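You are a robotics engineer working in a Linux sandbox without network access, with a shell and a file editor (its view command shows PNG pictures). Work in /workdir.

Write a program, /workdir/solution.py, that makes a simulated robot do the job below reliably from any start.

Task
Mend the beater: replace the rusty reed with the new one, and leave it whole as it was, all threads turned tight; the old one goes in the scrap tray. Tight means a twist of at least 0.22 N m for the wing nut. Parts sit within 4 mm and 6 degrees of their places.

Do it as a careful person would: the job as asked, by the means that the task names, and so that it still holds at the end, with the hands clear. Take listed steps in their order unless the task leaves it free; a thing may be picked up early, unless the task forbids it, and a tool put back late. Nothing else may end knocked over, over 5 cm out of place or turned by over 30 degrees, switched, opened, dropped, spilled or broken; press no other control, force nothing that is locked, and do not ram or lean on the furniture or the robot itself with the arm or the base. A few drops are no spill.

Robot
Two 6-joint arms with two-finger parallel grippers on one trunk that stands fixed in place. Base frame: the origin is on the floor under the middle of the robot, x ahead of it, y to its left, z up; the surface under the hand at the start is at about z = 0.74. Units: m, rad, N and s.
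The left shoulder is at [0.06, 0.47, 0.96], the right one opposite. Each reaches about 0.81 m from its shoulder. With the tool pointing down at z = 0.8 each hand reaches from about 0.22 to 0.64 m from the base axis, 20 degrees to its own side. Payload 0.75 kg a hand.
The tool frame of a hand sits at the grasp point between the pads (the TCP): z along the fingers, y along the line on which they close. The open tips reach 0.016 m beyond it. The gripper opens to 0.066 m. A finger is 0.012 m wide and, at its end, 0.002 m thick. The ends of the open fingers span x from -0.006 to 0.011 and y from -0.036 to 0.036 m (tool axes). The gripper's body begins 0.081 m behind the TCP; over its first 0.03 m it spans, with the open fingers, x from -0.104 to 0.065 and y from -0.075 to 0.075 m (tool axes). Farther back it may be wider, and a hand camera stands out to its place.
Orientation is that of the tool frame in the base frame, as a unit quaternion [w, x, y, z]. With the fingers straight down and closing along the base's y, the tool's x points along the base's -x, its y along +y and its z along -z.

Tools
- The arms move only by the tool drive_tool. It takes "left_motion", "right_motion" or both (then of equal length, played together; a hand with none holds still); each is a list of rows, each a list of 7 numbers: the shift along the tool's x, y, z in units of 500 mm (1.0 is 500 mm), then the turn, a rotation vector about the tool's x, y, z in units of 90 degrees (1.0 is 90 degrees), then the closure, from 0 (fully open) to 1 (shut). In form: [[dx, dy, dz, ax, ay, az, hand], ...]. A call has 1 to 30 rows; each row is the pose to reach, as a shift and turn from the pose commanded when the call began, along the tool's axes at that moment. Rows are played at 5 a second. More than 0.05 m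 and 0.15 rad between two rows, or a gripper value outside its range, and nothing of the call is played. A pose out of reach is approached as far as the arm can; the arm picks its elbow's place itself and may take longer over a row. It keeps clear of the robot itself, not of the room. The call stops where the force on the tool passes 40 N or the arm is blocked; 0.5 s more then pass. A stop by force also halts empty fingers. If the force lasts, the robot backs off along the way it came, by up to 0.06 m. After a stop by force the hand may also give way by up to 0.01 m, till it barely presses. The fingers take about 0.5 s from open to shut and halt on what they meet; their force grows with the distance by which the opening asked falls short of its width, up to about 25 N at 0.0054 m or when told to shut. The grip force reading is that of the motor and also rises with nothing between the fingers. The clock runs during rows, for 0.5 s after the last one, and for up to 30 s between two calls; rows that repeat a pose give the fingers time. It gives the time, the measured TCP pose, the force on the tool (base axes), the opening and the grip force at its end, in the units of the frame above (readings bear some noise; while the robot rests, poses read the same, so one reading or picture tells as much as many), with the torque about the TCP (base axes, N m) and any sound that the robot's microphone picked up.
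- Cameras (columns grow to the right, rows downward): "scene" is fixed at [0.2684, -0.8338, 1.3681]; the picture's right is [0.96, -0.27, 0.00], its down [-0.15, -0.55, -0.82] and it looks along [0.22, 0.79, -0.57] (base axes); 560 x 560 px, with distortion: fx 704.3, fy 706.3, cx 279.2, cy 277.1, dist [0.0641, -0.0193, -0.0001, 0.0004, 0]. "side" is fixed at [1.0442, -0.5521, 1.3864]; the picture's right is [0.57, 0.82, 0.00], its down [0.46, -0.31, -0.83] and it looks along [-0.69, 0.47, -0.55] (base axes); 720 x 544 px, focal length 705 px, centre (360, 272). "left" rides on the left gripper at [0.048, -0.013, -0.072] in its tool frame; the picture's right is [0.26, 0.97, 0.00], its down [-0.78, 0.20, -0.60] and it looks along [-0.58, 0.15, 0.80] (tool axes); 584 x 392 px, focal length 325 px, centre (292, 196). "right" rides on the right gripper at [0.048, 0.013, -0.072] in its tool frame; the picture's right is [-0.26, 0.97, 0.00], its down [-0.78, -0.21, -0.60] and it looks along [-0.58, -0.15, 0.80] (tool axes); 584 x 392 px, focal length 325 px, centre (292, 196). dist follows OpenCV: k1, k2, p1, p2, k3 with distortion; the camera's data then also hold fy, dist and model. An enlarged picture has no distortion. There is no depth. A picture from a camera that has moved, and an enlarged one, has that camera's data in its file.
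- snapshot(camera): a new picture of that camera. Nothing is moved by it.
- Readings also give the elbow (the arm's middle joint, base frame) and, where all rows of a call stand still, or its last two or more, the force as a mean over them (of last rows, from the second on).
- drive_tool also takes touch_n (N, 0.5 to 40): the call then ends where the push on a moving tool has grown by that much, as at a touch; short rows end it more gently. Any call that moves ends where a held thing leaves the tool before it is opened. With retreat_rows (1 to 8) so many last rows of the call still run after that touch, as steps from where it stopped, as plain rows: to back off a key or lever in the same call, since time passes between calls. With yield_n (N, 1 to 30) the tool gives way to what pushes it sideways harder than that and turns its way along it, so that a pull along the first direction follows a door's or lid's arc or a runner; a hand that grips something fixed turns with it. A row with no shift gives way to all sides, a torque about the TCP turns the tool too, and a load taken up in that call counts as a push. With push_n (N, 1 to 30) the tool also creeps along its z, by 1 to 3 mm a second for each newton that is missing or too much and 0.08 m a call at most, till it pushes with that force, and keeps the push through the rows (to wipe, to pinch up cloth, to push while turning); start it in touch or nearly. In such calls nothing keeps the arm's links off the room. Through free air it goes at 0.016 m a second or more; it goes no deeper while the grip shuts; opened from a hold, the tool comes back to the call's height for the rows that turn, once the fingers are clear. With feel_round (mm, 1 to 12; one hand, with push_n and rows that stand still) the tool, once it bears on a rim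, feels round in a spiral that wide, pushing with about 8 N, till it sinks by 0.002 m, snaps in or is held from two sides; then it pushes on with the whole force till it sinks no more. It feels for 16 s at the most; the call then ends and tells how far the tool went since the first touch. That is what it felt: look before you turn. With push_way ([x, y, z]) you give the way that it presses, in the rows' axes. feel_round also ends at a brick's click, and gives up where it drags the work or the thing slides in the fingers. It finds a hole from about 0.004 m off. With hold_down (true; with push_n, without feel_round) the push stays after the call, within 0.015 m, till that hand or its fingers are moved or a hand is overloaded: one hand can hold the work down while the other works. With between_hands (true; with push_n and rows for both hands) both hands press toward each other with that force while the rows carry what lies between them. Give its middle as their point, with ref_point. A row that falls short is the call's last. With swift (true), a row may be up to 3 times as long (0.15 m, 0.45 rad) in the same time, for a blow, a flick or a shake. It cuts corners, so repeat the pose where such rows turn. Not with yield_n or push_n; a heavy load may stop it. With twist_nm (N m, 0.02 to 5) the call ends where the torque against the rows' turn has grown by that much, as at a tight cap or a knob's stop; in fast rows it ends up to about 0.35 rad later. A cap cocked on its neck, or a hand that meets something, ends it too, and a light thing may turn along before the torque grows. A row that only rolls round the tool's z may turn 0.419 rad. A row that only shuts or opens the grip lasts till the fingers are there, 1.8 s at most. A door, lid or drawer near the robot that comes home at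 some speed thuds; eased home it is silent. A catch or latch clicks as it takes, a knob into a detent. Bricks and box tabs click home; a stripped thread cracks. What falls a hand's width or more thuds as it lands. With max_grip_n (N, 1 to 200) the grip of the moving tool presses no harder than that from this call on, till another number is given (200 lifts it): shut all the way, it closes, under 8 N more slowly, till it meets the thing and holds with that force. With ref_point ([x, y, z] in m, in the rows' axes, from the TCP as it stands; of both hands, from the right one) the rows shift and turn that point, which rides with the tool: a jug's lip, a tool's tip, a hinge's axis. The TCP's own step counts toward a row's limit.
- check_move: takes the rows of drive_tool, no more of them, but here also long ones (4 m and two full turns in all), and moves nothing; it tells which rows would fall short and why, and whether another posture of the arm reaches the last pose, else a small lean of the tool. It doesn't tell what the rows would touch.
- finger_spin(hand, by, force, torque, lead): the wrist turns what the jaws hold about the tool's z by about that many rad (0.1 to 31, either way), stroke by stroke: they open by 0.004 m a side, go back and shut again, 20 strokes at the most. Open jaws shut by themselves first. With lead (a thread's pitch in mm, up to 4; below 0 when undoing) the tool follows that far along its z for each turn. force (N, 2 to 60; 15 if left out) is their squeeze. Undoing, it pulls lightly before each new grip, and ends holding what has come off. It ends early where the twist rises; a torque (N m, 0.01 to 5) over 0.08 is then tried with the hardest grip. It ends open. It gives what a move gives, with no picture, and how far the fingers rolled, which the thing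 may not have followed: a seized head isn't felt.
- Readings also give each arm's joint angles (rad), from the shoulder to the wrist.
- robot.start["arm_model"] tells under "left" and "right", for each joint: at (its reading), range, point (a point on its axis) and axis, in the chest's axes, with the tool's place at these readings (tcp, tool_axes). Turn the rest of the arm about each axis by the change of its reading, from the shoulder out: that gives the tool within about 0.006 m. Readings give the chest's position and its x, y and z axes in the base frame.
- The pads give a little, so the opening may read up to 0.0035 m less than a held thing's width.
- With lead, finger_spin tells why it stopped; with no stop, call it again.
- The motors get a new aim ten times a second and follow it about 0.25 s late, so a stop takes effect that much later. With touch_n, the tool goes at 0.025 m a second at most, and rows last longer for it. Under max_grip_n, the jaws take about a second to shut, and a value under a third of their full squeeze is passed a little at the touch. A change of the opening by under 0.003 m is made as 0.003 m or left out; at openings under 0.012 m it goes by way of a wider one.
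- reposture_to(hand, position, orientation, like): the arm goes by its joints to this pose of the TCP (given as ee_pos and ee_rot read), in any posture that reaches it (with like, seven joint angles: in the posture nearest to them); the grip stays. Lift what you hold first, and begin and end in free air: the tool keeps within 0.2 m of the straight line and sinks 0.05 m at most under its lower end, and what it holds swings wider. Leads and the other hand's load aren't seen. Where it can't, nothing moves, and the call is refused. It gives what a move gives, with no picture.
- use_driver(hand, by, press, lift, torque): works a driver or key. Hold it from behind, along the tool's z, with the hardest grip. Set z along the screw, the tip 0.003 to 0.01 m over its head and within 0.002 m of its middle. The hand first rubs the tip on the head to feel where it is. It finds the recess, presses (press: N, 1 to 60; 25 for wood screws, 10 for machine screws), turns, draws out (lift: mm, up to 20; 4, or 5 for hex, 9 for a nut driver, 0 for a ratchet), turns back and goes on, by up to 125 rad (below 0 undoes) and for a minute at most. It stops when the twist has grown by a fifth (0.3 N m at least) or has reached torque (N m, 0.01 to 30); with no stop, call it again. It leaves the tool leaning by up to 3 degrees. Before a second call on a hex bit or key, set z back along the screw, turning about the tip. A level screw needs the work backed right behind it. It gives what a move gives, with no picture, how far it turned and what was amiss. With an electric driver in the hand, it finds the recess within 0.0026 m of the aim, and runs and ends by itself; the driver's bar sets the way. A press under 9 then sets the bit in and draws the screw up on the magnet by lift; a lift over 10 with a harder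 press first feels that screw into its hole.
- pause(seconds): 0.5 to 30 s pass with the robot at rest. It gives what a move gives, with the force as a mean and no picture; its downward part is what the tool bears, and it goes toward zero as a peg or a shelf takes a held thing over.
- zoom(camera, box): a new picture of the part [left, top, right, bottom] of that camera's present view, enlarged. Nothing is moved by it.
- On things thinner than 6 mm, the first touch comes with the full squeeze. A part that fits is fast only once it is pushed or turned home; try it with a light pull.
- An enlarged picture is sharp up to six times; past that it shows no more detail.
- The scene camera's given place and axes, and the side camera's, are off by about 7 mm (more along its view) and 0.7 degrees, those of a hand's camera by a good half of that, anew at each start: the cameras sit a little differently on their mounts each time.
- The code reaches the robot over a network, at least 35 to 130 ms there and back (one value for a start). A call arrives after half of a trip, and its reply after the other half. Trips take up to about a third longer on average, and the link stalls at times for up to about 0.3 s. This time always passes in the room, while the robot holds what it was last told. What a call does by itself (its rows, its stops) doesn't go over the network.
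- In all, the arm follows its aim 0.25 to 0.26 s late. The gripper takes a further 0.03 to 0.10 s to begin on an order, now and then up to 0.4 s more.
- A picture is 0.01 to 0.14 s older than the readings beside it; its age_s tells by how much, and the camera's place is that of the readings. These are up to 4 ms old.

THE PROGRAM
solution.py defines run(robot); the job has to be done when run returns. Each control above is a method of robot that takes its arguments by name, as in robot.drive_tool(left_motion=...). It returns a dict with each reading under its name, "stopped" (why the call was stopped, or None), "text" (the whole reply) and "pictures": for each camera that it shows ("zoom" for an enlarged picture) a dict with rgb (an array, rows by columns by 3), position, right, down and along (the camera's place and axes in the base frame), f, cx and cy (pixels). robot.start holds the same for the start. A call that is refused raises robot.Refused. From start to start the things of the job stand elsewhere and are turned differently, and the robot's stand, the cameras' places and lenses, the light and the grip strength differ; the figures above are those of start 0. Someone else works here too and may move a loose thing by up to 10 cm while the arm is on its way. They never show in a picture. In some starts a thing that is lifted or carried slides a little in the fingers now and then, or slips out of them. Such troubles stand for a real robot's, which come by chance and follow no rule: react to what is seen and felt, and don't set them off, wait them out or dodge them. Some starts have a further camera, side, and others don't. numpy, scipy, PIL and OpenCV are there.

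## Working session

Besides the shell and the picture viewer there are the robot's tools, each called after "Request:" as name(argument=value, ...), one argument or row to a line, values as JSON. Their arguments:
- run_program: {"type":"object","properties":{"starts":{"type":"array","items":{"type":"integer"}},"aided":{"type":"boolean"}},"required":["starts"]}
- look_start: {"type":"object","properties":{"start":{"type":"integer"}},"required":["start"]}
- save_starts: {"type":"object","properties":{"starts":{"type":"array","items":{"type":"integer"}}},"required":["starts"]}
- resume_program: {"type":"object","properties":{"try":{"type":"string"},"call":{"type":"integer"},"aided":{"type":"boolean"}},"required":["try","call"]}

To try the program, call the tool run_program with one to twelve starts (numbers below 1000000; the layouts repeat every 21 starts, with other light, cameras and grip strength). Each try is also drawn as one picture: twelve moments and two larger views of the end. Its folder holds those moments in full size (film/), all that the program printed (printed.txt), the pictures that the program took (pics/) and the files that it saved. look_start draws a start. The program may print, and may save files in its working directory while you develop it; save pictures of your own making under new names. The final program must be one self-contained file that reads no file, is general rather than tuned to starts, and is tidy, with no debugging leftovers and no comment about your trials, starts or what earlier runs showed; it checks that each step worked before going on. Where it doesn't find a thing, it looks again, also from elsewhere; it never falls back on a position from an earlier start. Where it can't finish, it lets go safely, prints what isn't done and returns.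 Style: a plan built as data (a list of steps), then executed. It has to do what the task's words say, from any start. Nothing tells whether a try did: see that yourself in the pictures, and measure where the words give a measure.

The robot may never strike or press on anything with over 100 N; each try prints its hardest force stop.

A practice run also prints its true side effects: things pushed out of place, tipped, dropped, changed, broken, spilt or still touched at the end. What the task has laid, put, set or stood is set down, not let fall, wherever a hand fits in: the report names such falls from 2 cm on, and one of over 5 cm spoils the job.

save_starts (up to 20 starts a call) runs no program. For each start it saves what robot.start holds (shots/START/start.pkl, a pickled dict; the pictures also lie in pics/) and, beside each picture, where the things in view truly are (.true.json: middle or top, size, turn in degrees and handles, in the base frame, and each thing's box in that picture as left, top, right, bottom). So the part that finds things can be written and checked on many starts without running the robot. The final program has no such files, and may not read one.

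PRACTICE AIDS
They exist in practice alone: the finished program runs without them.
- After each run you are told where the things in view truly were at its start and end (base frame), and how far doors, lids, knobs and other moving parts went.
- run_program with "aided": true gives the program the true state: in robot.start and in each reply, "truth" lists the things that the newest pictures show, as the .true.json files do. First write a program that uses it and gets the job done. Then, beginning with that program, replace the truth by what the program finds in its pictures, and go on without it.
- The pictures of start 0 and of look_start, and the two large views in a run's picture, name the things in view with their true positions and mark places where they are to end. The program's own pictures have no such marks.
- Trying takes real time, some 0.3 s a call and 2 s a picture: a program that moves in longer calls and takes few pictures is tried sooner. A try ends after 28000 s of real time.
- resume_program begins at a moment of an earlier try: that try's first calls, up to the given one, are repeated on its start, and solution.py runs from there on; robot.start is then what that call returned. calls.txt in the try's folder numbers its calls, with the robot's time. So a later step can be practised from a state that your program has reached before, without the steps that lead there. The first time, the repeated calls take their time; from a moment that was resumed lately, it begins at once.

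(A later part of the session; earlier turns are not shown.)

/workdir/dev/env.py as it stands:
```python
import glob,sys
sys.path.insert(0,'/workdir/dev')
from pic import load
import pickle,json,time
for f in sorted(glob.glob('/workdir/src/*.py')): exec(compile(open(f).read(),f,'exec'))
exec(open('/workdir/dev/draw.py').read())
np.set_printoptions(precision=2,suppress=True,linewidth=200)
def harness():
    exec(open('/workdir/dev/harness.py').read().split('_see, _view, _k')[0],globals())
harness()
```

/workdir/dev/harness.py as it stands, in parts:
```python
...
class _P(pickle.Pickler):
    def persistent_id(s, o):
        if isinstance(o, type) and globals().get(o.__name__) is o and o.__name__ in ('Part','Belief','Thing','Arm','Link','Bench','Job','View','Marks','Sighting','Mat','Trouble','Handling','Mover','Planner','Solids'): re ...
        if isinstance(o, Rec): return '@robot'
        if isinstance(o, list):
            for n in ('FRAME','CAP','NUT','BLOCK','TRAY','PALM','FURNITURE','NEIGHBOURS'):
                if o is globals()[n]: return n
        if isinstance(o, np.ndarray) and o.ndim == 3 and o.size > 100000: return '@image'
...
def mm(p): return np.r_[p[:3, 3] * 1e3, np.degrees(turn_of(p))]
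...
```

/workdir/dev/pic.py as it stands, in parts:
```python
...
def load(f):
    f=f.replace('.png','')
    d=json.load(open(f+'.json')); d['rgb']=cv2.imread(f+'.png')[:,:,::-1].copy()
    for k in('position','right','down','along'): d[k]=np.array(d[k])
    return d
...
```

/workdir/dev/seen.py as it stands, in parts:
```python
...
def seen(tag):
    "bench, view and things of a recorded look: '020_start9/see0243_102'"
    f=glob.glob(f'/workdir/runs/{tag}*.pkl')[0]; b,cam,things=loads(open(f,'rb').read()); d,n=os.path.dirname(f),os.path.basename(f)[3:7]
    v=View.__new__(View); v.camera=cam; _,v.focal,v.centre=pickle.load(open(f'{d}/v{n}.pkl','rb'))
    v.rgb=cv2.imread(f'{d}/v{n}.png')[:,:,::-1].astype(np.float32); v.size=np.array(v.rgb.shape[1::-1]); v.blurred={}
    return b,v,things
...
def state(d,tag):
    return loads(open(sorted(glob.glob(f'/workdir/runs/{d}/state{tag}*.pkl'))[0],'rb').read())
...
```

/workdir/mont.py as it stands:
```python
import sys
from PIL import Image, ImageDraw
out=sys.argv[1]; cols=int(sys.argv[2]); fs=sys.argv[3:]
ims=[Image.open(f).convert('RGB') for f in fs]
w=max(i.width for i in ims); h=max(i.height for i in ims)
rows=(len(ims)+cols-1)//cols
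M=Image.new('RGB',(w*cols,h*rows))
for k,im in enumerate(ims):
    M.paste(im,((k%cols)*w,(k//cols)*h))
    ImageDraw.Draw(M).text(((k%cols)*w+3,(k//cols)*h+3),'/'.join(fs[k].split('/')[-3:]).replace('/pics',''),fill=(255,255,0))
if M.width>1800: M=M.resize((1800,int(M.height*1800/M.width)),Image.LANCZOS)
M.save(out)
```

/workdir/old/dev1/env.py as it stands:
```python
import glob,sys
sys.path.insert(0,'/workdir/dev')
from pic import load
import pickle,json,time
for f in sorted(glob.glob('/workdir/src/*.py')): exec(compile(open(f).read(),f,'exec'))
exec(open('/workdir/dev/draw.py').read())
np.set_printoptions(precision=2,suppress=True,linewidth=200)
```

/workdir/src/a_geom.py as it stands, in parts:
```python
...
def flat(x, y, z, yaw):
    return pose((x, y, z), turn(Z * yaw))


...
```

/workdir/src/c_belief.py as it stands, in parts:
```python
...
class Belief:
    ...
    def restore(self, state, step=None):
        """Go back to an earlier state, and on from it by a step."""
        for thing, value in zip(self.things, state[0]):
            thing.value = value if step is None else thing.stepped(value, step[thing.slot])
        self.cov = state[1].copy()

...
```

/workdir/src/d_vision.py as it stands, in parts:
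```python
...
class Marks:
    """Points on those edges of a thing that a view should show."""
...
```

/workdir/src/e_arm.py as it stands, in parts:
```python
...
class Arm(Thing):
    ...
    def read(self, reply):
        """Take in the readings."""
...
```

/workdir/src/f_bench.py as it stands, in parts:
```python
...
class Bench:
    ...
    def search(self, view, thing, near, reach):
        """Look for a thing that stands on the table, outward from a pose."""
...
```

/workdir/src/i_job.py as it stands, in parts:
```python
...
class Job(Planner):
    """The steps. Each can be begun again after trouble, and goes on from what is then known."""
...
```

Request:
run_program(
  starts=[101,104,105,110,113,116,117,118],
  aided=true,
)

```text
start 101: the program crashed; ended at 119 s after 38 calls; force stops 0; side effects: none; picture: runs/023_start101/film.png
truly, at the start (base frame, m): new reed middle [0.405, -0.33, 0.795], turned -13.0 degrees; reed cap middle [0.46, -0.105, 0.863], turned -90.0 degrees; wing nut middle [0.46, 0.024, 0.885], turned -90.0 degrees; wing nut middle [0.46, -0.234, 0.885], turned -90.0 degrees; rusty reed middle [0.46, -0.105, 0.815], turned -90.0 degrees; scrap top [0.498, 0.184, 0.744], turned -90.0 degrees; loom beater middle [0.46, -0.105, 0.813], turned -90.0 degrees; scrap tray middle [0.498, 0.184, 0.752], turned -90.0 degrees; reed block middle [0.405, -0.33, 0.754], turned -103.0 degrees; wick pin middle [0.541, 0.341, 0.811], turned -90.0 degrees; star knob middle [0.44, 0.33, 0.75], turned -90.0 degrees; wick pin middle [0.541, 0.389, 0.811], turned -90.0 degrees; star knob middle [0.44, 0.4, 0.75], turned -90.0 degrees; pin block middle [0.54, 0.365, 0.762], turned -90.0 degrees; beater leaflet middle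 [0.7, -0.121, 0.873], turned -96.0 degrees
truly, at the end (base frame, m): new reed middle [0.405, -0.33, 0.795], turned -13.0 degrees; reed cap middle [0.46, -0.105, 0.863], turned -90.0 degrees; wing nut middle [0.46, 0.024, 0.885], turned -90.0 degrees; wing nut middle [0.46, -0.234, 0.885], turned -90.0 degrees; rusty reed middle [0.46, -0.105, 0.815], turned -90.0 degrees; scrap top [0.498, 0.184, 0.744], turned -90.0 degrees; loom beater middle [0.46, -0.105, 0.813], turned -90.0 degrees; beater leaflet middle [0.7, -0.121, 0.873], turned -96.0 degrees; reed block middle [0.405, -0.33, 0.754], turned -103.0 degrees; scrap tray middle [0.498, 0.184, 0.752], turned -90.0 degrees; wick pin middle [0.541, 0.389, 0.811], turned -90.0 degrees; wick pin middle [0.541, 0.341, 0.811], turned -90.0 degrees; wick bar middle [0.32, 0.435, 0.746], turned -90.0 degrees; star knob middle [0.44, 0.4, 0.75], turned -90.0 degrees; star knob middle [0.44, 0.33, 0.75], turned -90.0 degrees; pin block middle [0.54, 0.365, 0.762], turned -90.0 degrees
carry_out:1973 > fetch_beater:1596 > slide:1577 > reach_for:1493 > confirm:1452 > see_again:983 > _dev_see:2034 > dumps:2004 PicklingError: Can't pickle <class '<run_path>.Grasp'>: import of module '<run_path>' failed
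Traceback (most recent call last):
  File "solution.py", line 2106, in run
    if not carry_out(R,job,words,step): print('FAILED',i); break
           ~~~~~~~~~^^^^^^^^^^^^^^^^^^
  File "solution.py", line 1973, in carry_out
    step(job)
    ~~~~^^^^^
  File "solution.py", line 1596, in fetch_beater
    self.slide(place)
    ~~~~~~~~~~^^^^^^^
  File "solution.py", line 1577, in slide
    self.reach_for(arm, self.frame, grasp)
    ~~~~~~~~~~~~~~^^^^^^^^^^^^^^^^^^^^^^^^
  File "solution.py", line 1493, in reach_for
    self.confirm(arm.camera, thing)
    ~~~~~~~~~~~~^^^^^^^^^^^^^^^^^^^
  File "solution.py", line 1452, in confirm
    shown = self.see_again(view, base, MOVED)
  File "solution.py", line 983, in see_again
    return bool(fits) and self.see(view, things, need)
                          ~~~~~~~~^^^^^^^^^^^^^^^^^^^^
  File "solution.py", line 2034, in _dev_see
    open(tag + '.pkl', 'wb').write(dumps((s, view.camera, things)))
                                   ~~~~~^^^^^^^^^^^^^^^^^^^^^^^^^^
  File "solution.py", line 2004, in dumps
    f = io.BytesIO(); _P(f).dump(o); return zlib.compress(f.getvalue())
                      ~~~~~~~~~~^^^
_pickle.PicklingError: Can't pickle <class '<run_path>.Grasp'>: import of module '<run_path>' failed

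During handling of the above exception, another exception occurred:

Traceback (most recent call last):
  File "solution.py", line 2109, in run
    except Exception: print(brief()); note(traceback.format_exc()); open(f'stateX_{R.n}.pkl','wb').write(dumps(job))
                                                                                                         ~~~~~^^^^^
  File "solution.py", line 2004, in dumps
    f = io.BytesIO(); _P(f).dump(o); return zlib.compress(f.getvalue())
                      ~~~~~~~~~~^^^
_pickle.PicklingError: Can't pickle <class '<run_path>.Grasp'>: import of module '<run_path>' failed

start 104: the program crashed; ended at 125 s after 40 calls; force stops 0; side effects: none; picture: runs/023_start104/film.png
truly, at the start (base frame, m): new reed middle [0.416, -0.264, 0.795], turned 7.0 degrees; reed cap middle [0.46, -0.055, 0.863], turned -90.0 degrees; wing nut middle [0.46, 0.074, 0.885], turned -90.0 degrees; wing nut middle [0.46, -0.184, 0.885], turned -90.0 degrees; rusty reed middle [0.46, -0.055, 0.815], turned -90.0 degrees; scrap top [0.461, 0.206, 0.744], turned -95.0 degrees; loom beater middle [0.46, -0.055, 0.813], turned -90.0 degrees; scrap tray middle [0.461, 0.206, 0.752], turned -95.0 degrees; reed block middle [0.416, -0.264, 0.754], turned -83.0 degrees; wick pin middle [0.541, 0.391, 0.811], turned -90.0 degrees; star knob middle [0.44, 0.38, 0.75], turned -90.0 degrees; beater leaflet middle [0.723, 0.022, 0.873], turned -93.0 degrees; wick pin middle [0.541, 0.439, 0.811], turned -90.0 degrees
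truly, at the end (base frame, m): new reed middle [0.416, -0.264, 0.795], turned 7.0 degrees; reed cap middle [0.46, -0.055, 0.863], turned -90.0 degrees; wing nut middle [0.46, 0.074, 0.885], turned -90.0 degrees; wing nut middle [0.46, -0.184, 0.885], turned -90.0 degrees; rusty reed middle [0.46, -0.055, 0.815], turned -90.0 degrees; scrap top [0.461, 0.206, 0.744], turned -95.0 degrees; loom beater middle [0.46, -0.055, 0.813], turned -90.0 degrees; reed block middle [0.416, -0.264, 0.754], turned -83.0 degrees; beater leaflet middle [0.723, 0.022, 0.873], turned -93.0 degrees; scrap tray middle [0.461, 0.206, 0.752], turned -95.0 degrees; wick pin middle [0.541, 0.391, 0.811], turned -90.0 degrees; wick pin middle [0.541, 0.439, 0.811], turned -90.0 degrees; wick bar middle [0.32, 0.485, 0.746], turned -90.0 degrees; star knob middle [0.44, 0.38, 0.75], turned -90.0 degrees; star knob middle [0.44, 0.45, 0.75], turned -90.0 degrees; pin block middle [0.54, 0.415, 0.762], turned -90.0 degrees
carry_out:1973 > fetch_beater:1596 > slide:1577 > reach_for:1493 > confirm:1452 > see_again:983 > _dev_see:2034 > dumps:2004 PicklingError: Can't pickle <class '<run_path>.Grasp'>: import of module '<run_path>' failed
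Traceback (most recent call last):
  File "solution.py", line 2106, in run
    if not carry_out(R,job,words,step): print('FAILED',i); break
           ~~~~~~~~~^^^^^^^^^^^^^^^^^^
  File "solution.py", line 1973, in carry_out
    step(job)
    ~~~~^^^^^
  File "solution.py", line 1596, in fetch_beater
    self.slide(place)
    ~~~~~~~~~~^^^^^^^
  File "solution.py", line 1577, in slide
    self.reach_for(arm, self.frame, grasp)
    ~~~~~~~~~~~~~~^^^^^^^^^^^^^^^^^^^^^^^^
  File "solution.py", line 1493, in reach_for
    self.confirm(arm.camera, thing)
    ~~~~~~~~~~~~^^^^^^^^^^^^^^^^^^^
  File "solution.py", line 1452, in confirm
    shown = self.see_again(view, base, MOVED)
  File "solution.py", line 983, in see_again
    return bool(fits) and self.see(view, things, need)
                          ~~~~~~~~^^^^^^^^^^^^^^^^^^^^
  File "solution.py", line 2034, in _dev_see
    open(tag + '.pkl', 'wb').write(dumps((s, view.camera, things)))
                                   ~~~~~^^^^^^^^^^^^^^^^^^^^^^^^^^
  File "solution.py", line 2004, in dumps
    f = io.BytesIO(); _P(f).dump(o); return zlib.compress(f.getvalue())
                      ~~~~~~~~~~^^^
_pickle.PicklingError: Can't pickle <class '<run_path>.Grasp'>: import of module '<run_path>' failed

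During handling of the above exception, another exception occurred:

Traceback (most recent call last):
  File "solution.py", line 2109, in run
    except Exception: print(brief()); note(traceback.format_exc()); open(f'stateX_{R.n}.pkl','wb').write(dumps(job))
                                                                                                         ~~~~~^^^^^
  File "solution.py", line 2004, in dumps
    f = io.BytesIO(); _P(f).dump(o); return zlib.compress(f.getvalue())
                      ~~~~~~~~~~^^^
_pickle.PicklingError: Can't pickle <class '<run_path>.Grasp'>: import of module '<run_path>' failed

start 105: the program crashed; ended at 763 s after 77 calls; force stops 0; side effects: none; picture: runs/023_start105/film.png
truly, at the start (base frame, m): new reed middle [0.488, -0.389, 0.795], turned -9.0 degrees; reed cap middle [0.51, -0.155, 0.863], turned -90.0 degrees; wing nut middle [0.51, -0.026, 0.885], turned -90.0 degrees; wing nut middle [0.51, -0.284, 0.885], turned -90.0 degrees; rusty reed middle [0.51, -0.155, 0.815], turned -90.0 degrees; scrap top [0.507, 0.128, 0.744], turned -93.0 degrees; scrap tray middle [0.507, 0.128, 0.752], turned -93.0 degrees; reed block middle [0.488, -0.389, 0.754], turned -99.0 degrees; loom beater middle [0.51, -0.155, 0.813], turned -90.0 degrees; star knob middle [0.49, 0.28, 0.75], turned -90.0 degrees; wick pin middle [0.591, 0.291, 0.811], turned -90.0 degrees; wick pin middle [0.591, 0.339, 0.811], turned -90.0 degrees; star knob middle [0.49, 0.35, 0.75], turned -90.0 degrees; wick bar middle [0.37, 0.385, 0.746], turned -90.0 degrees; pin block middle [0.59, 0.315, 0.762], turned -90.0 degrees
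truly, at the end (base frame, m): new reed middle [0.488, -0.389, 0.795], turned -9.0 degrees; reed cap middle [0.51, -0.155, 0.863], turned -90.0 degrees; wing nut middle [0.51, -0.026, 0.885], turned -90.0 degrees; wing nut middle [0.51, -0.284, 0.885], turned -90.0 degrees; rusty reed middle [0.51, -0.155, 0.815], turned -90.0 degrees; scrap top [0.507, 0.128, 0.744], turned -93.0 degrees; loom beater middle [0.51, -0.155, 0.813], turned -90.0 degrees; beater leaflet middle [0.767, -0.078, 0.873], turned -89.0 degrees; reed block middle [0.488, -0.389, 0.754], turned -99.0 degrees; scrap tray middle [0.507, 0.128, 0.752], turned -93.0 degrees; wick bar middle [0.37, 0.385, 0.746], turned -90.0 degrees; wick pin middle [0.591, 0.339, 0.811], turned -90.0 degrees; wick pin middle [0.591, 0.291, 0.811], turned -90.0 degrees; star knob middle [0.49, 0.35, 0.75], turned -90.0 degrees; star knob middle [0.49, 0.28, 0.75], turned -90.0 degrees; mould base middle [0.485, 0.525, 0.806], turned -90.0 degrees
Trying to find the beater: the beater is not to be found.
Trying to find the beater: the beater is not to be found.
carry_out:1973 > fetch_beater:1596 > slide:1577 > reach_for:1493 > confirm:1452 > see_again:983 > _dev_see:2034 > dumps:2004 PicklingError: Can't pickle <class '<run_path>.Grasp'>: import of module '<run_path>' failed
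Traceback (most recent call last):
  File "solution.py", line 2106, in run
    if not carry_out(R,job,words,step): print('FAILED',i); break
           ~~~~~~~~~^^^^^^^^^^^^^^^^^^
  File "solution.py", line 1973, in carry_out
    step(job)
    ~~~~^^^^^
  File "solution.py", line 1596, in fetch_beater
    self.slide(place)
    ~~~~~~~~~~^^^^^^^
  File "solution.py", line 1577, in slide
    self.reach_for(arm, self.frame, grasp)
    ~~~~~~~~~~~~~~^^^^^^^^^^^^^^^^^^^^^^^^
  File "solution.py", line 1493, in reach_for
    self.confirm(arm.camera, thing)
    ~~~~~~~~~~~~^^^^^^^^^^^^^^^^^^^
  File "solution.py", line 1452, in confirm
    shown = self.see_again(view, base, MOVED)
  File "solution.py", line 983, in see_again
    return bool(fits) and self.see(view, things, need)
                          ~~~~~~~~^^^^^^^^^^^^^^^^^^^^
  File "solution.py", line 2034, in _dev_see
    open(tag + '.pkl', 'wb').write(dumps((s, view.camera, things)))
                                   ~~~~~^^^^^^^^^^^^^^^^^^^^^^^^^^
  File "solution.py", line 2004, in dumps
    f = io.BytesIO(); _P(f).dump(o); return zlib.compress(f.getvalue())
                      ~~~~~~~~~~^^^
_pickle.PicklingError: Can't pickle <class '<run_path>.Grasp'>: import of module '<run_path>' failed

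During handling of the above exception, another exception occurred:

Traceback (most recent call last):
  File "solution.py", line 2109, in run
    except Exception: print(brief()); note(traceback.format_exc()); open(f'stateX_{R.n}.pkl','wb').write(dumps(job))
                                                                                                         ~~~~~^^^^^
  File "solution.py", line 2004, in dumps
    f = io.BytesIO(); _P(f).dump(o); return zlib.compress(f.getvalue())
                      ~~~~~~~~~~^^^
_pickle.PicklingError: Can't pickle <class '<run_path>.Grasp'>: import of module '<run_path>' failed

start 110: the program crashed; ended at 124 s after 38 calls; force stops 0; side effects: none; picture: runs/023_start110/film.png
truly, at the start (base frame, m): new reed middle [0.373, -0.184, 0.795], turned -1.0 degrees; reed cap middle [0.46, 0.045, 0.863], turned -90.0 degrees; wing nut middle [0.46, 0.174, 0.885], turned -90.0 degrees; wing nut middle [0.46, -0.084, 0.885], turned -90.0 degrees; rusty reed middle [0.46, 0.045, 0.815], turned -90.0 degrees; scrap top [0.401, 0.304, 0.744], turned -91.0 degrees; reed block middle [0.373, -0.184, 0.754], turned -91.0 degrees; loom beater middle [0.46, 0.045, 0.813], turned -90.0 degrees; scrap tray middle [0.401, 0.304, 0.752], turned -91.0 degrees; beater leaflet middle [0.685, 0.095, 0.873], turned -97.0 degrees; wick pin middle [0.541, 0.491, 0.811], turned -90.0 degrees; star knob middle [0.44, 0.48, 0.75], turned -90.0 degrees
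truly, at the end (base frame, m): new reed middle [0.373, -0.184, 0.795], turned -1.0 degrees; reed cap middle [0.46, 0.045, 0.863], turned -90.0 degrees; wing nut middle [0.46, 0.174, 0.885], turned -90.0 degrees; wing nut middle [0.46, -0.084, 0.885], turned -90.0 degrees; rusty reed middle [0.46, 0.045, 0.815], turned -90.0 degrees; scrap top [0.401, 0.304, 0.744], turned -91.0 degrees; loom beater middle [0.46, 0.045, 0.813], turned -90.0 degrees; beater leaflet middle [0.685, 0.095, 0.873], turned -97.0 degrees; reed block middle [0.373, -0.184, 0.754], turned -91.0 degrees; scrap tray middle [0.401, 0.304, 0.752], turned -91.0 degrees
carry_out:1973 > fetch_beater:1596 > slide:1577 > reach_for:1493 > confirm:1452 > see_again:983 > _dev_see:2034 > dumps:2004 PicklingError: Can't pickle <class '<run_path>.Grasp'>: import of module '<run_path>' failed
Traceback (most recent call last):
  File "solution.py", line 2106, in run
    if not carry_out(R,job,words,step): print('FAILED',i); break
           ~~~~~~~~~^^^^^^^^^^^^^^^^^^
  File "solution.py", line 1973, in carry_out
    step(job)
    ~~~~^^^^^
  File "solution.py", line 1596, in fetch_beater
    self.slide(place)
    ~~~~~~~~~~^^^^^^^
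  File "solution.py", line 1577, in slide
    self.reach_for(arm, self.frame, grasp)
    ~~~~~~~~~~~~~~^^^^^^^^^^^^^^^^^^^^^^^^
  File "solution.py", line 1493, in reach_for
    self.confirm(arm.camera, thing)
    ~~~~~~~~~~~~^^^^^^^^^^^^^^^^^^^
  File "solution.py", line 1452, in confirm
    shown = self.see_again(view, base, MOVED)
  File "solution.py", line 983, in see_again
    return bool(fits) and self.see(view, things, need)
                          ~~~~~~~~^^^^^^^^^^^^^^^^^^^^
  File "solution.py", line 2034, in _dev_see
    open(tag + '.pkl', 'wb').write(dumps((s, view.camera, things)))
                                   ~~~~~^^^^^^^^^^^^^^^^^^^^^^^^^^
  File "solution.py", line 2004, in dumps
    f = io.BytesIO(); _P(f).dump(o); return zlib.compress(f.getvalue())
                      ~~~~~~~~~~^^^
_pickle.PicklingError: Can't pickle <class '<run_path>.Grasp'>: import of module '<run_path>' failed

During handling of the above exception, another exception occurred:

Traceback (most recent call last):
  File "solution.py", line 2109, in run
    except Exception: print(brief()); note(traceback.format_exc()); open(f'stateX_{R.n}.pkl','wb').write(dumps(job))
                                                                                                         ~~~~~^^^^^
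  File "solution.py", line 2004, in dumps
    f = io.BytesIO(); _P(f).dump(o); return zlib.compress(f.getvalue())
                      ~~~~~~~~~~^^^
_pickle.PicklingError: Can't pickle <class '<run_path>.Grasp'>: import of module '<run_path>' failed

start 113: the program crashed; ended at 161 s after 38 calls; force stops 0; side effects: none; picture: runs/023_start113/film.png
truly, at the start (base frame, m): new reed middle [0.432, -0.177, 0.795], turned -3.0 degrees; reed cap middle [0.46, 0.045, 0.863], turned -90.0 degrees; wing nut middle [0.46, 0.174, 0.885], turned -90.0 degrees; wing nut middle [0.46, -0.084, 0.885], turned -90.0 degrees; rusty reed middle [0.46, 0.045, 0.815], turned -90.0 degrees; scrap top [0.443, 0.319, 0.744], turned -70.0 degrees; loom beater middle [0.46, 0.045, 0.813], turned -90.0 degrees; reed block middle [0.432, -0.177, 0.754], turned -93.0 degrees; scrap tray middle [0.443, 0.319, 0.752], turned -70.0 degrees; wick pin middle [0.541, 0.491, 0.811], turned -90.0 degrees; star knob middle [0.44, 0.48, 0.75], turned -90.0 degrees; wick pin middle [0.541, 0.539, 0.811], turned -90.0 degrees; beater leaflet middle [0.737, 0.051, 0.873], turned -82.0 degrees
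truly, at the end (base frame, m): new reed middle [0.432, -0.177, 0.795], turned -3.0 degrees; reed cap middle [0.46, 0.045, 0.863], turned -90.0 degrees; wing nut middle [0.46, 0.174, 0.885], turned -90.0 degrees; wing nut middle [0.46, -0.084, 0.885], turned -90.0 degrees; rusty reed middle [0.46, 0.045, 0.815], turned -90.0 degrees; scrap top [0.443, 0.319, 0.744], turned -70.0 degrees; loom beater middle [0.46, 0.045, 0.813], turned -90.0 degrees; reed block middle [0.432, -0.177, 0.754], turned -93.0 degrees; beater leaflet middle [0.737, 0.051, 0.873], turned -82.0 degrees; scrap tray middle [0.443, 0.319, 0.752], turned -70.0 degrees
carry_out:1973 > fetch_beater:1596 > slide:1577 > reach_for:1493 > confirm:1452 > see_again:983 > _dev_see:2034 > dumps:2004 PicklingError: Can't pickle <class '<run_path>.Grasp'>: import of module '<run_path>' failed
Traceback (most recent call last):
  File "solution.py", line 2106, in run
    if not carry_out(R,job,words,step): print('FAILED',i); break
           ~~~~~~~~~^^^^^^^^^^^^^^^^^^
  File "solution.py", line 1973, in carry_out
    step(job)
    ~~~~^^^^^
  File "solution.py", line 1596, in fetch_beater
    self.slide(place)
    ~~~~~~~~~~^^^^^^^
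  File "solution.py", line 1577, in slide
    self.reach_for(arm, self.frame, grasp)
    ~~~~~~~~~~~~~~^^^^^^^^^^^^^^^^^^^^^^^^
  File "solution.py", line 1493, in reach_for
    self.confirm(arm.camera, thing)
    ~~~~~~~~~~~~^^^^^^^^^^^^^^^^^^^
  File "solution.py", line 1452, in confirm
    shown = self.see_again(view, base, MOVED)
  File "solution.py", line 983, in see_again
    return bool(fits) and self.see(view, things, need)
                          ~~~~~~~~^^^^^^^^^^^^^^^^^^^^
  File "solution.py", line 2034, in _dev_see
    open(tag + '.pkl', 'wb').write(dumps((s, view.camera, things)))
                                   ~~~~~^^^^^^^^^^^^^^^^^^^^^^^^^^
  File "solution.py", line 2004, in dumps
    f = io.BytesIO(); _P(f).dump(o); return zlib.compress(f.getvalue())
                      ~~~~~~~~~~^^^
_pickle.PicklingError: Can't pickle <class '<run_path>.Grasp'>: import of module '<run_path>' failed

During handling of the above exception, another exception occurred:

Traceback (most recent call last):
  File "solution.py", line 2109, in run
    except Exception: print(brief()); note(traceback.format_exc()); open(f'stateX_{R.n}.pkl','wb').write(dumps(job))
                                                                                                         ~~~~~^^^^^
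  File "solution.py", line 2004, in dumps
    f = io.BytesIO(); _P(f).dump(o); return zlib.compress(f.getvalue())
                      ~~~~~~~~~~^^^
_pickle.PicklingError: Can't pickle <class '<run_path>.Grasp'>: import of module '<run_path>' failed

start 116: the program crashed; ended at 117 s after 38 calls; force stops 0; side effects: none; picture: runs/023_start116/film.png
truly, at the start (base frame, m): new reed middle [0.44, -0.293, 0.795], turned -3.0 degrees; reed cap middle [0.46, -0.055, 0.863], turned -90.0 degrees; wing nut middle [0.46, 0.074, 0.885], turned -90.0 degrees; wing nut middle [0.46, -0.184, 0.885], turned -90.0 degrees; rusty reed middle [0.46, -0.055, 0.815], turned -90.0 degrees; scrap top [0.406, 0.228, 0.744], turned -104.0 degrees; loom beater middle [0.46, -0.055, 0.813], turned -90.0 degrees; reed block middle [0.44, -0.293, 0.754], turned -93.0 degrees; scrap tray middle [0.406, 0.228, 0.752], turned -104.0 degrees
truly, at the end (base frame, m): new reed middle [0.44, -0.293, 0.795], turned -3.0 degrees; reed cap middle [0.46, -0.055, 0.863], turned -90.0 degrees; wing nut middle [0.46, 0.074, 0.885], turned -90.0 degrees; wing nut middle [0.46, -0.184, 0.885], turned -90.0 degrees; rusty reed middle [0.46, -0.055, 0.815], turned -90.0 degrees; scrap top [0.406, 0.228, 0.744], turned -104.0 degrees; loom beater middle [0.46, -0.055, 0.813], turned -90.0 degrees; beater leaflet middle [0.698, -0.003, 0.873], turned -81.0 degrees; reed block middle [0.44, -0.293, 0.754], turned -93.0 degrees; scrap tray middle [0.406, 0.228, 0.752], turned -104.0 degrees; wick pin middle [0.541, 0.391, 0.811], turned -90.0 degrees; wick pin middle [0.541, 0.439, 0.811], turned -90.0 degrees; wick bar middle [0.32, 0.485, 0.746], turned -90.0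 degrees; star knob middle [0.44, 0.38, 0.75], turned -90.0 degrees; star knob middle [0.44, 0.45, 0.75], turned -90.0 degrees; pin block middle [0.54, 0.415, 0.762], turned -90.0 degrees
carry_out:1973 > fetch_beater:1596 > slide:1577 > reach_for:1493 > confirm:1452 > see_again:983 > _dev_see:2034 > dumps:2004 PicklingError: Can't pickle <class '<run_path>.Grasp'>: import of module '<run_path>' failed
Traceback (most recent call last):
  File "solution.py", line 2106, in run
    if not carry_out(R,job,words,step): print('FAILED',i); break
           ~~~~~~~~~^^^^^^^^^^^^^^^^^^
  File "solution.py", line 1973, in carry_out
    step(job)
    ~~~~^^^^^
  File "solution.py", line 1596, in fetch_beater
    self.slide(place)
    ~~~~~~~~~~^^^^^^^
  File "solution.py", line 1577, in slide
    self.reach_for(arm, self.frame, grasp)
    ~~~~~~~~~~~~~~^^^^^^^^^^^^^^^^^^^^^^^^
  File "solution.py", line 1493, in reach_for
    self.confirm(arm.camera, thing)
    ~~~~~~~~~~~~^^^^^^^^^^^^^^^^^^^
  File "solution.py", line 1452, in confirm
    shown = self.see_again(view, base, MOVED)
  File "solution.py", line 983, in see_again
    return bool(fits) and self.see(view, things, need)
                          ~~~~~~~~^^^^^^^^^^^^^^^^^^^^
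  File "solution.py", line 2034, in _dev_see
    open(tag + '.pkl', 'wb').write(dumps((s, view.camera, things)))
                                   ~~~~~^^^^^^^^^^^^^^^^^^^^^^^^^^
  File "solution.py", line 2004, in dumps
    f = io.BytesIO(); _P(f).dump(o); return zlib.compress(f.getvalue())
                      ~~~~~~~~~~^^^
_pickle.PicklingError: Can't pickle <class '<run_path>.Grasp'>: import of module '<run_path>' failed

During handling of the above exception, another exception occurred:

Traceback (most recent call last):
  File "solution.py", line 2109, in run
    except Exception: print(brief()); note(traceback.format_exc()); open(f'stateX_{R.n}.pkl','wb').write(dumps(job))
                                                                                                         ~~~~~^^^^^
  File "solution.py", line 2004, in dumps
    f = io.BytesIO(); _P(f).dump(o); return zlib.compress(f.getvalue())
                      ~~~~~~~~~~^^^
_pickle.PicklingError: Can't pickle <class '<run_path>.Grasp'>: import of module '<run_path>' failed

start 117: the program crashed; ended at 187 s after 41 calls; force stops 0; side effects: none; picture: runs/023_start117/film.png
truly, at the start (base frame, m): new reed middle [0.441, -0.158, 0.795], turned -5.0 degrees; reed cap middle [0.46, 0.045, 0.863], turned -90.0 degrees; wing nut middle [0.46, 0.174, 0.885], turned -90.0 degrees; wing nut middle [0.46, -0.084, 0.885], turned -90.0 degrees; rusty reed middle [0.46, 0.045, 0.815], turned -90.0 degrees; scrap top [0.484, 0.319, 0.744], turned -88.0 degrees; reed block middle [0.441, -0.158, 0.754], turned -95.0 degrees; loom beater middle [0.46, 0.045, 0.813], turned -90.0 degrees; scrap tray middle [0.484, 0.319, 0.752], turned -88.0 degrees; beater leaflet middle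 [0.699, 0.01, 0.873], turned -92.0 degrees; wick pin middle [0.541, 0.491, 0.811], turned -90.0 degrees; star knob middle [0.44, 0.48, 0.75], turned -90.0 degrees
truly, at the end (base frame, m): new reed middle [0.441, -0.158, 0.795], turned -5.0 degrees; reed cap middle [0.46, 0.045, 0.863], turned -90.0 degrees; wing nut middle [0.46, 0.174, 0.885], turned -90.0 degrees; wing nut middle [0.46, -0.084, 0.885], turned -90.0 degrees; rusty reed middle [0.46, 0.045, 0.815], turned -90.0 degrees; scrap top [0.484, 0.319, 0.744], turned -88.0 degrees; loom beater middle [0.46, 0.045, 0.813], turned -90.0 degrees; beater leaflet middle [0.699, 0.01, 0.873], turned -92.0 degrees; reed block middle [0.441, -0.158, 0.754], turned -95.0 degrees; scrap tray middle [0.484, 0.319, 0.752], turned -88.0 degrees
carry_out:1973 > fetch_beater:1596 > slide:1577 > reach_for:1493 > confirm:1452 > see_again:983 > _dev_see:2034 > dumps:2004 PicklingError: Can't pickle <class '<run_path>.Grasp'>: import of module '<run_path>' failed
Traceback (most recent call last):
  File "solution.py", line 2106, in run
    if not carry_out(R,job,words,step): print('FAILED',i); break
           ~~~~~~~~~^^^^^^^^^^^^^^^^^^
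  File "solution.py", line 1973, in carry_out
    step(job)
    ~~~~^^^^^
  File "solution.py", line 1596, in fetch_beater
    self.slide(place)
    ~~~~~~~~~~^^^^^^^
  File "solution.py", line 1577, in slide
    self.reach_for(arm, self.frame, grasp)
    ~~~~~~~~~~~~~~^^^^^^^^^^^^^^^^^^^^^^^^
  File "solution.py", line 1493, in reach_for
    self.confirm(arm.camera, thing)
    ~~~~~~~~~~~~^^^^^^^^^^^^^^^^^^^
  File "solution.py", line 1452, in confirm
    shown = self.see_again(view, base, MOVED)
  File "solution.py", line 983, in see_again
    return bool(fits) and self.see(view, things, need)
                          ~~~~~~~~^^^^^^^^^^^^^^^^^^^^
  File "solution.py", line 2034, in _dev_see
    open(tag + '.pkl', 'wb').write(dumps((s, view.camera, things)))
                                   ~~~~~^^^^^^^^^^^^^^^^^^^^^^^^^^
  File "solution.py", line 2004, in dumps
    f = io.BytesIO(); _P(f).dump(o); return zlib.compress(f.getvalue())
                      ~~~~~~~~~~^^^
_pickle.PicklingError: Can't pickle <class '<run_path>.Grasp'>: import of module '<run_path>' failed

During handling of the above exception, another exception occurred:

Traceback (most recent call last):
  File "solution.py", line 2109, in run
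    except Exception: print(brief()); note(traceback.format_exc()); open(f'stateX_{R.n}.pkl','wb').write(dumps(job))
                                                                                                         ~~~~~^^^^^
  File "solution.py", line 2004, in dumps
    f = io.BytesIO(); _P(f).dump(o); return zlib.compress(f.getvalue())
                      ~~~~~~~~~~^^^
_pickle.PicklingError: Can't pickle <class '<run_path>.Grasp'>: import of module '<run_path>' failed

start 118: the program crashed; ended at 164 s after 40 calls; force stops 0; side effects: none; picture: runs/023_start118/film.png
truly, at the start (base frame, m): new reed middle [0.466, -0.317, 0.795], turned -11.0 degrees; reed cap middle [0.46, -0.105, 0.863], turned -90.0 degrees; wing nut middle [0.46, 0.024, 0.885], turned -90.0 degrees; wing nut middle [0.46, -0.234, 0.885], turned -90.0 degrees; rusty reed middle [0.46, -0.105, 0.815], turned -90.0 degrees; scrap top [0.471, 0.173, 0.744], turned -66.0 degrees; reed block middle [0.466, -0.317, 0.754], turned -101.0 degrees; loom beater middle [0.46, -0.105, 0.813], turned -90.0 degrees; scrap tray middle [0.471, 0.173, 0.752], turned -66.0 degrees; wick pin middle [0.541, 0.341, 0.811], turned -90.0 degrees; star knob middle [0.44, 0.33, 0.75], turned -90.0 degrees; beater leaflet middle [0.71, -0.169, 0.873], turned -93.0 degrees; wick pin middle [0.541, 0.389, 0.811], turned -90.0 degrees; star knob middle [0.44, 0.4, 0.75], turned -90.0 degrees; pin block middle [0.54, 0.365, 0.762], turned -90.0 degrees
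truly, at the end (base frame, m): new reed middle [0.466, -0.317, 0.795], turned -11.0 degrees; reed cap middle [0.46, -0.105, 0.863], turned -90.0 degrees; wing nut middle [0.46, 0.024, 0.885], turned -90.0 degrees; wing nut middle [0.46, -0.234, 0.885], turned -90.0 degrees; rusty reed middle [0.46, -0.105, 0.815], turned -90.0 degrees; scrap top [0.471, 0.173, 0.744], turned -66.0 degrees; loom beater middle [0.46, -0.105, 0.813], turned -90.0 degrees; beater leaflet middle [0.71, -0.169, 0.873], turned -93.0 degrees; reed block middle [0.466, -0.317, 0.754], turned -101.0 degrees; scrap tray middle [0.471, 0.173, 0.752], turned -66.0 degrees; wick pin middle [0.541, 0.341, 0.811], turned -90.0 degrees; wick bar middle [0.32, 0.435, 0.746], turned -90.0 degrees; star knob middle [0.44, 0.4, 0.75], turned -90.0 degrees; star knob middle [0.44, 0.33, 0.75], turned -90.0 degrees; pin block middle [0.54, 0.365, 0.762], turned -90.0 degrees; mould base middle [0.435, 0.575, 0.806], turned -90.0 degrees
carry_out:1973 > fetch_beater:1596 > slide:1577 > reach_for:1493 > confirm:1452 > see_again:983 > _dev_see:2034 > dumps:2004 PicklingError: Can't pickle <class '<run_path>.Grasp'>: import of module '<run_path>' failed
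Traceback (most recent call last):
  File "solution.py", line 2106, in run
    if not carry_out(R,job,words,step): print('FAILED',i); break
           ~~~~~~~~~^^^^^^^^^^^^^^^^^^
  File "solution.py", line 1973, in carry_out
    step(job)
    ~~~~^^^^^
  File "solution.py", line 1596, in fetch_beater
    self.slide(place)
    ~~~~~~~~~~^^^^^^^
  File "solution.py", line 1577, in slide
    self.reach_for(arm, self.frame, grasp)
    ~~~~~~~~~~~~~~^^^^^^^^^^^^^^^^^^^^^^^^
  File "solution.py", line 1493, in reach_for
    self.confirm(arm.camera, thing)
    ~~~~~~~~~~~~^^^^^^^^^^^^^^^^^^^
  File "solution.py", line 1452, in confirm
    shown = self.see_again(view, base, MOVED)
  File "solution.py", line 983, in see_again
    return bool(fits) and self.see(view, things, need)
                          ~~~~~~~~^^^^^^^^^^^^^^^^^^^^
  File "solution.py", line 2034, in _dev_see
    open(tag + '.pkl', 'wb').write(dumps((s, view.camera, things)))
                                   ~~~~~^^^^^^^^^^^^^^^^^^^^^^^^^^
  File "solution.py", line 2004, in dumps
    f = io.BytesIO(); _P(f).dump(o); return zlib.compress(f.getvalue())
                      ~~~~~~~~~~^^^
_pickle.PicklingError: Can't pickle <class '<run_path>.Grasp'>: import of module '<run_path>' failed

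During handling of the above exception, another exception occurred:

Traceback (most recent call last):
  File "solution.py", line 2109, in run
    except Exception: print(brief()); note(traceback.format_exc()); open(f'stateX_{R.n}.pkl','wb').write(dumps(job))
                                                                                                         ~~~~~^^^^^
  File "solution.py", line 2004, in dumps
    f = io.BytesIO(); _P(f).dump(o); return zlib.compress(f.getvalue())
                      ~~~~~~~~~~^^^
_pickle.PicklingError: Can't pickle <class '<run_path>.Grasp'>: import of module '<run_path>' failed
```

```bash
cd /workdir && export OMP_NUM_THREADS=1 OPENBLAS_NUM_THREADS=1 && sed -i "s/ and o.__name__ in ('Part','Belief','Thing','Arm','Link','Bench','Job','View','Marks','Sighting','Mat','Trouble','Handling','Mover','Planner','Solids')/ and o.__module__ == Part.__module__/" dev/harness.py && grep -n "__module__" dev/harness.py | cut -c1-150; cut -c1-150 runs/023_start105/trace.txt | head -5; cut -c1-170 runs/023_start105/sees.txt | head; ls runs/023_start105/v00[0-4]*.png | tr '\n' ' ' | sed 's/runs.023_start105.//g'; ls runs/023_start105/pics | head -8; ls shots/0 shots/0/pics
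```

```text
8:        if isinstance(o, type) and globals().get(o.__name__) is o and o.__module__ == Part.__module__: return o.__name__
[0] find the beater call 0 t 0
18 TROUBLE ('the beater is not to be found',) <module>>run>carry_out>survey>find
39 TROUBLE ('the beater is not to be found',) <module>>run>carry_out>survey>find
[1] find the new reed call 63 t 674
[2] find the scrap tray call 69 t 718
see0047_001 left  finger+finger ok=True n=112 share=1.00 surprise=1.9 moved=[-0.45 -3.95 -3.76 -0.13 -0.03 -0.09] prior=[2.73 3.87 3.94 0.3  0.3  0.3 ] 0.7s
see0047_002 left  beater+cap ok=True n=194 share=0.99 surprise=2.5 moved=[17.44  7.59 -2.91  0.72 -2.14 -1.51] prior=[20.24 17.76 14.43  2.39  2.52  3.29] 0.8s
see0049_003 left  finger+finger ok=True n=112 share=1.00 surprise=0.1 moved=[ 0.01 -0.   -0.   -0.03 -0.07  0.01] prior=[0.25 0.13 0.18 0.14 0.21 0.25] 0.1s
see0049_004 left  beater+cap ok=True n=134 share=0.99 surprise=2.2 moved=[-1.49 -0.04  1.54 -0.53  0.05  0.17] prior=[3.25 3.38 2.91 0.58 0.37 0.45] 0.7s
see0051_005 left  finger+finger ok=True n=112 share=0.97 surprise=0.0 moved=[-0.   -0.    0.   -0.02 -0.    0.  ] prior=[0.06 0.14 0.18 0.14 0.12 0.15] 0.1s
see0051_006 left  beater+cap ok=True n=219 share=0.99 surprise=0.5 moved=[ 0.24 -0.4   0.39 -0.06 -0.07 -0.05] prior=[1.52 1.39 1.49 0.2  0.22 0.14] 0.1s
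see0054_007 right finger+finger ok=True n=121 share=1.00 surprise=6.1 moved=[-4.72 -3.74  0.51 -0.04 -0.16  0.27] prior=[2.66 3.37 4.43 0.3  0.3  0.3 ] 0.7s
see0054_008 right beater+cap ok=True n=201 share=0.96 surprise=3.3 moved=[ 7.34  1.74 -1.94 -0.62 -0.32  1.69] prior=[19.36 19.36 10.58  2.64  2.24  3.39] 0.8s
see0056_009 right finger+finger ok=True n=121 share=1.00 surprise=0.2 moved=[-0.01  0.01  0.01 -0.01 -0.08 -0.03] prior=[0.16 0.11 0.23 0.2  0.2  0.2 ] 0.1s
see0056_010 right beater+cap ok=True n=182 share=0.97 surprise=2.5 moved=[-1.16 -2.23 -2.42 -0.2   0.17 -0.05] prior=[1.83 1.75 1.81 0.25 0.27 0.15] 0.1s
v0003.png v0005.png v0008.png v0010.png v0012.png v0014.png v0016.png v0018.png v0024.png v0026.png v0029.png v0031.png v0033.png v0035.png v0037.png v0039.png v0047.png v0049.png 000_left.json
000_left.png
000_right.json
000_right.png
000_scene.json
000_scene.png
000_side.json
000_side.png
shots/0:
pics
start.pkl

shots/0/pics:
000_left.json
000_left.png
000_left.true.json
000_right.json
000_right.png
000_right.true.json
000_scene.json
000_scene.png
000_scene.true.json
000_side.json
000_side.png
000_side.true.json
```

Request:
save_starts(
  starts=[105],
)

```text
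shots/105: start.pkl, pics/000_scene.true.json, pics/000_right.true.json, pics/000_left.true.json, pics/000_side.true.json
```

```bash
cd /workdir && export OMP_NUM_THREADS=1 OPENBLAS_NUM_THREADS=1 && python mont.py /tmp/a.png 3 runs/023_start105/pics/000_scene.png runs/023_start105/v0005.png runs/023_start105/v0008.png runs/023_start105/v0010.png runs/023_start105/v0012.png runs/023_start105/v0016.png; cat > /tmp/t.py <<'E'
exec(open('/workdir/dev/seen.py').read())
class R: pass
r=R(); r.start=pickle.load(open('/workdir/shots/105/start.pkl','rb')); b=Job(r)
_s=sight
def sight(v,th):
    g=_s(v,th); st=b.belief.state(); b.belief.restore(g.state); p=mm(th[0].pose); o=sum(Marks(v,t,anywhere=True).outline.sum() for t in th); b.belief.restore(st)
    if g.share>.5: print(p[[0,1,5]],g.count,o,round(g.share,2),round(g.score))
    return g
print(b.search(b.lenses[b.scene],b.frame,flat(.46,0,.74,0),.4))
E
python /tmp/t.py | head -20
```

```text
[ 497.8  -162.58   -0.04] 40 240 0.95 20
[ 495.45 -162.8     0.13] 41 237 0.91 14
[ 498.98 -162.51   -0.21] 41 236 0.95 17
[ 490.99 -164.49    0.11] 39 240 0.91 12
[ 497.57 -165.79   -0.19] 44 240 0.92 27
[ 500.38 -163.01   -0.17] 41 238 0.93 17
[ 489.44 -167.74    0.02] 42 243 0.9 19
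[ 503.79 -164.92   -0.38] 42 240 0.95 26
[ 505.71 -157.21   -0.22] 39 236 0.94 3
[ 494.88 -166.31    0.02] 42 239 0.91 21
[ 495.58 -166.91   -0.21] 42 238 0.91 22
[ 503.3  -161.29   -0.11] 40 239 0.95 14
[ 506.67 -160.81   -0.42] 40 236 0.93 12
[ 501.22 -168.69   -0.22] 46 239 0.91 26
[398.44 388.88  -0.17] 22 166 0.51 -7
[ 419.47 -149.16   51.02] 19 254 0.59 0
[ 490.18 -167.94   -0.08] 42 241 0.9 15
[ 501.13 -165.5    -0.22] 43 240 0.95 24
[ 503.55 -165.78   -0.4 ] 42 238 0.95 22
[ 490.32 -170.98   -0.03] 43 241 0.89 18
```

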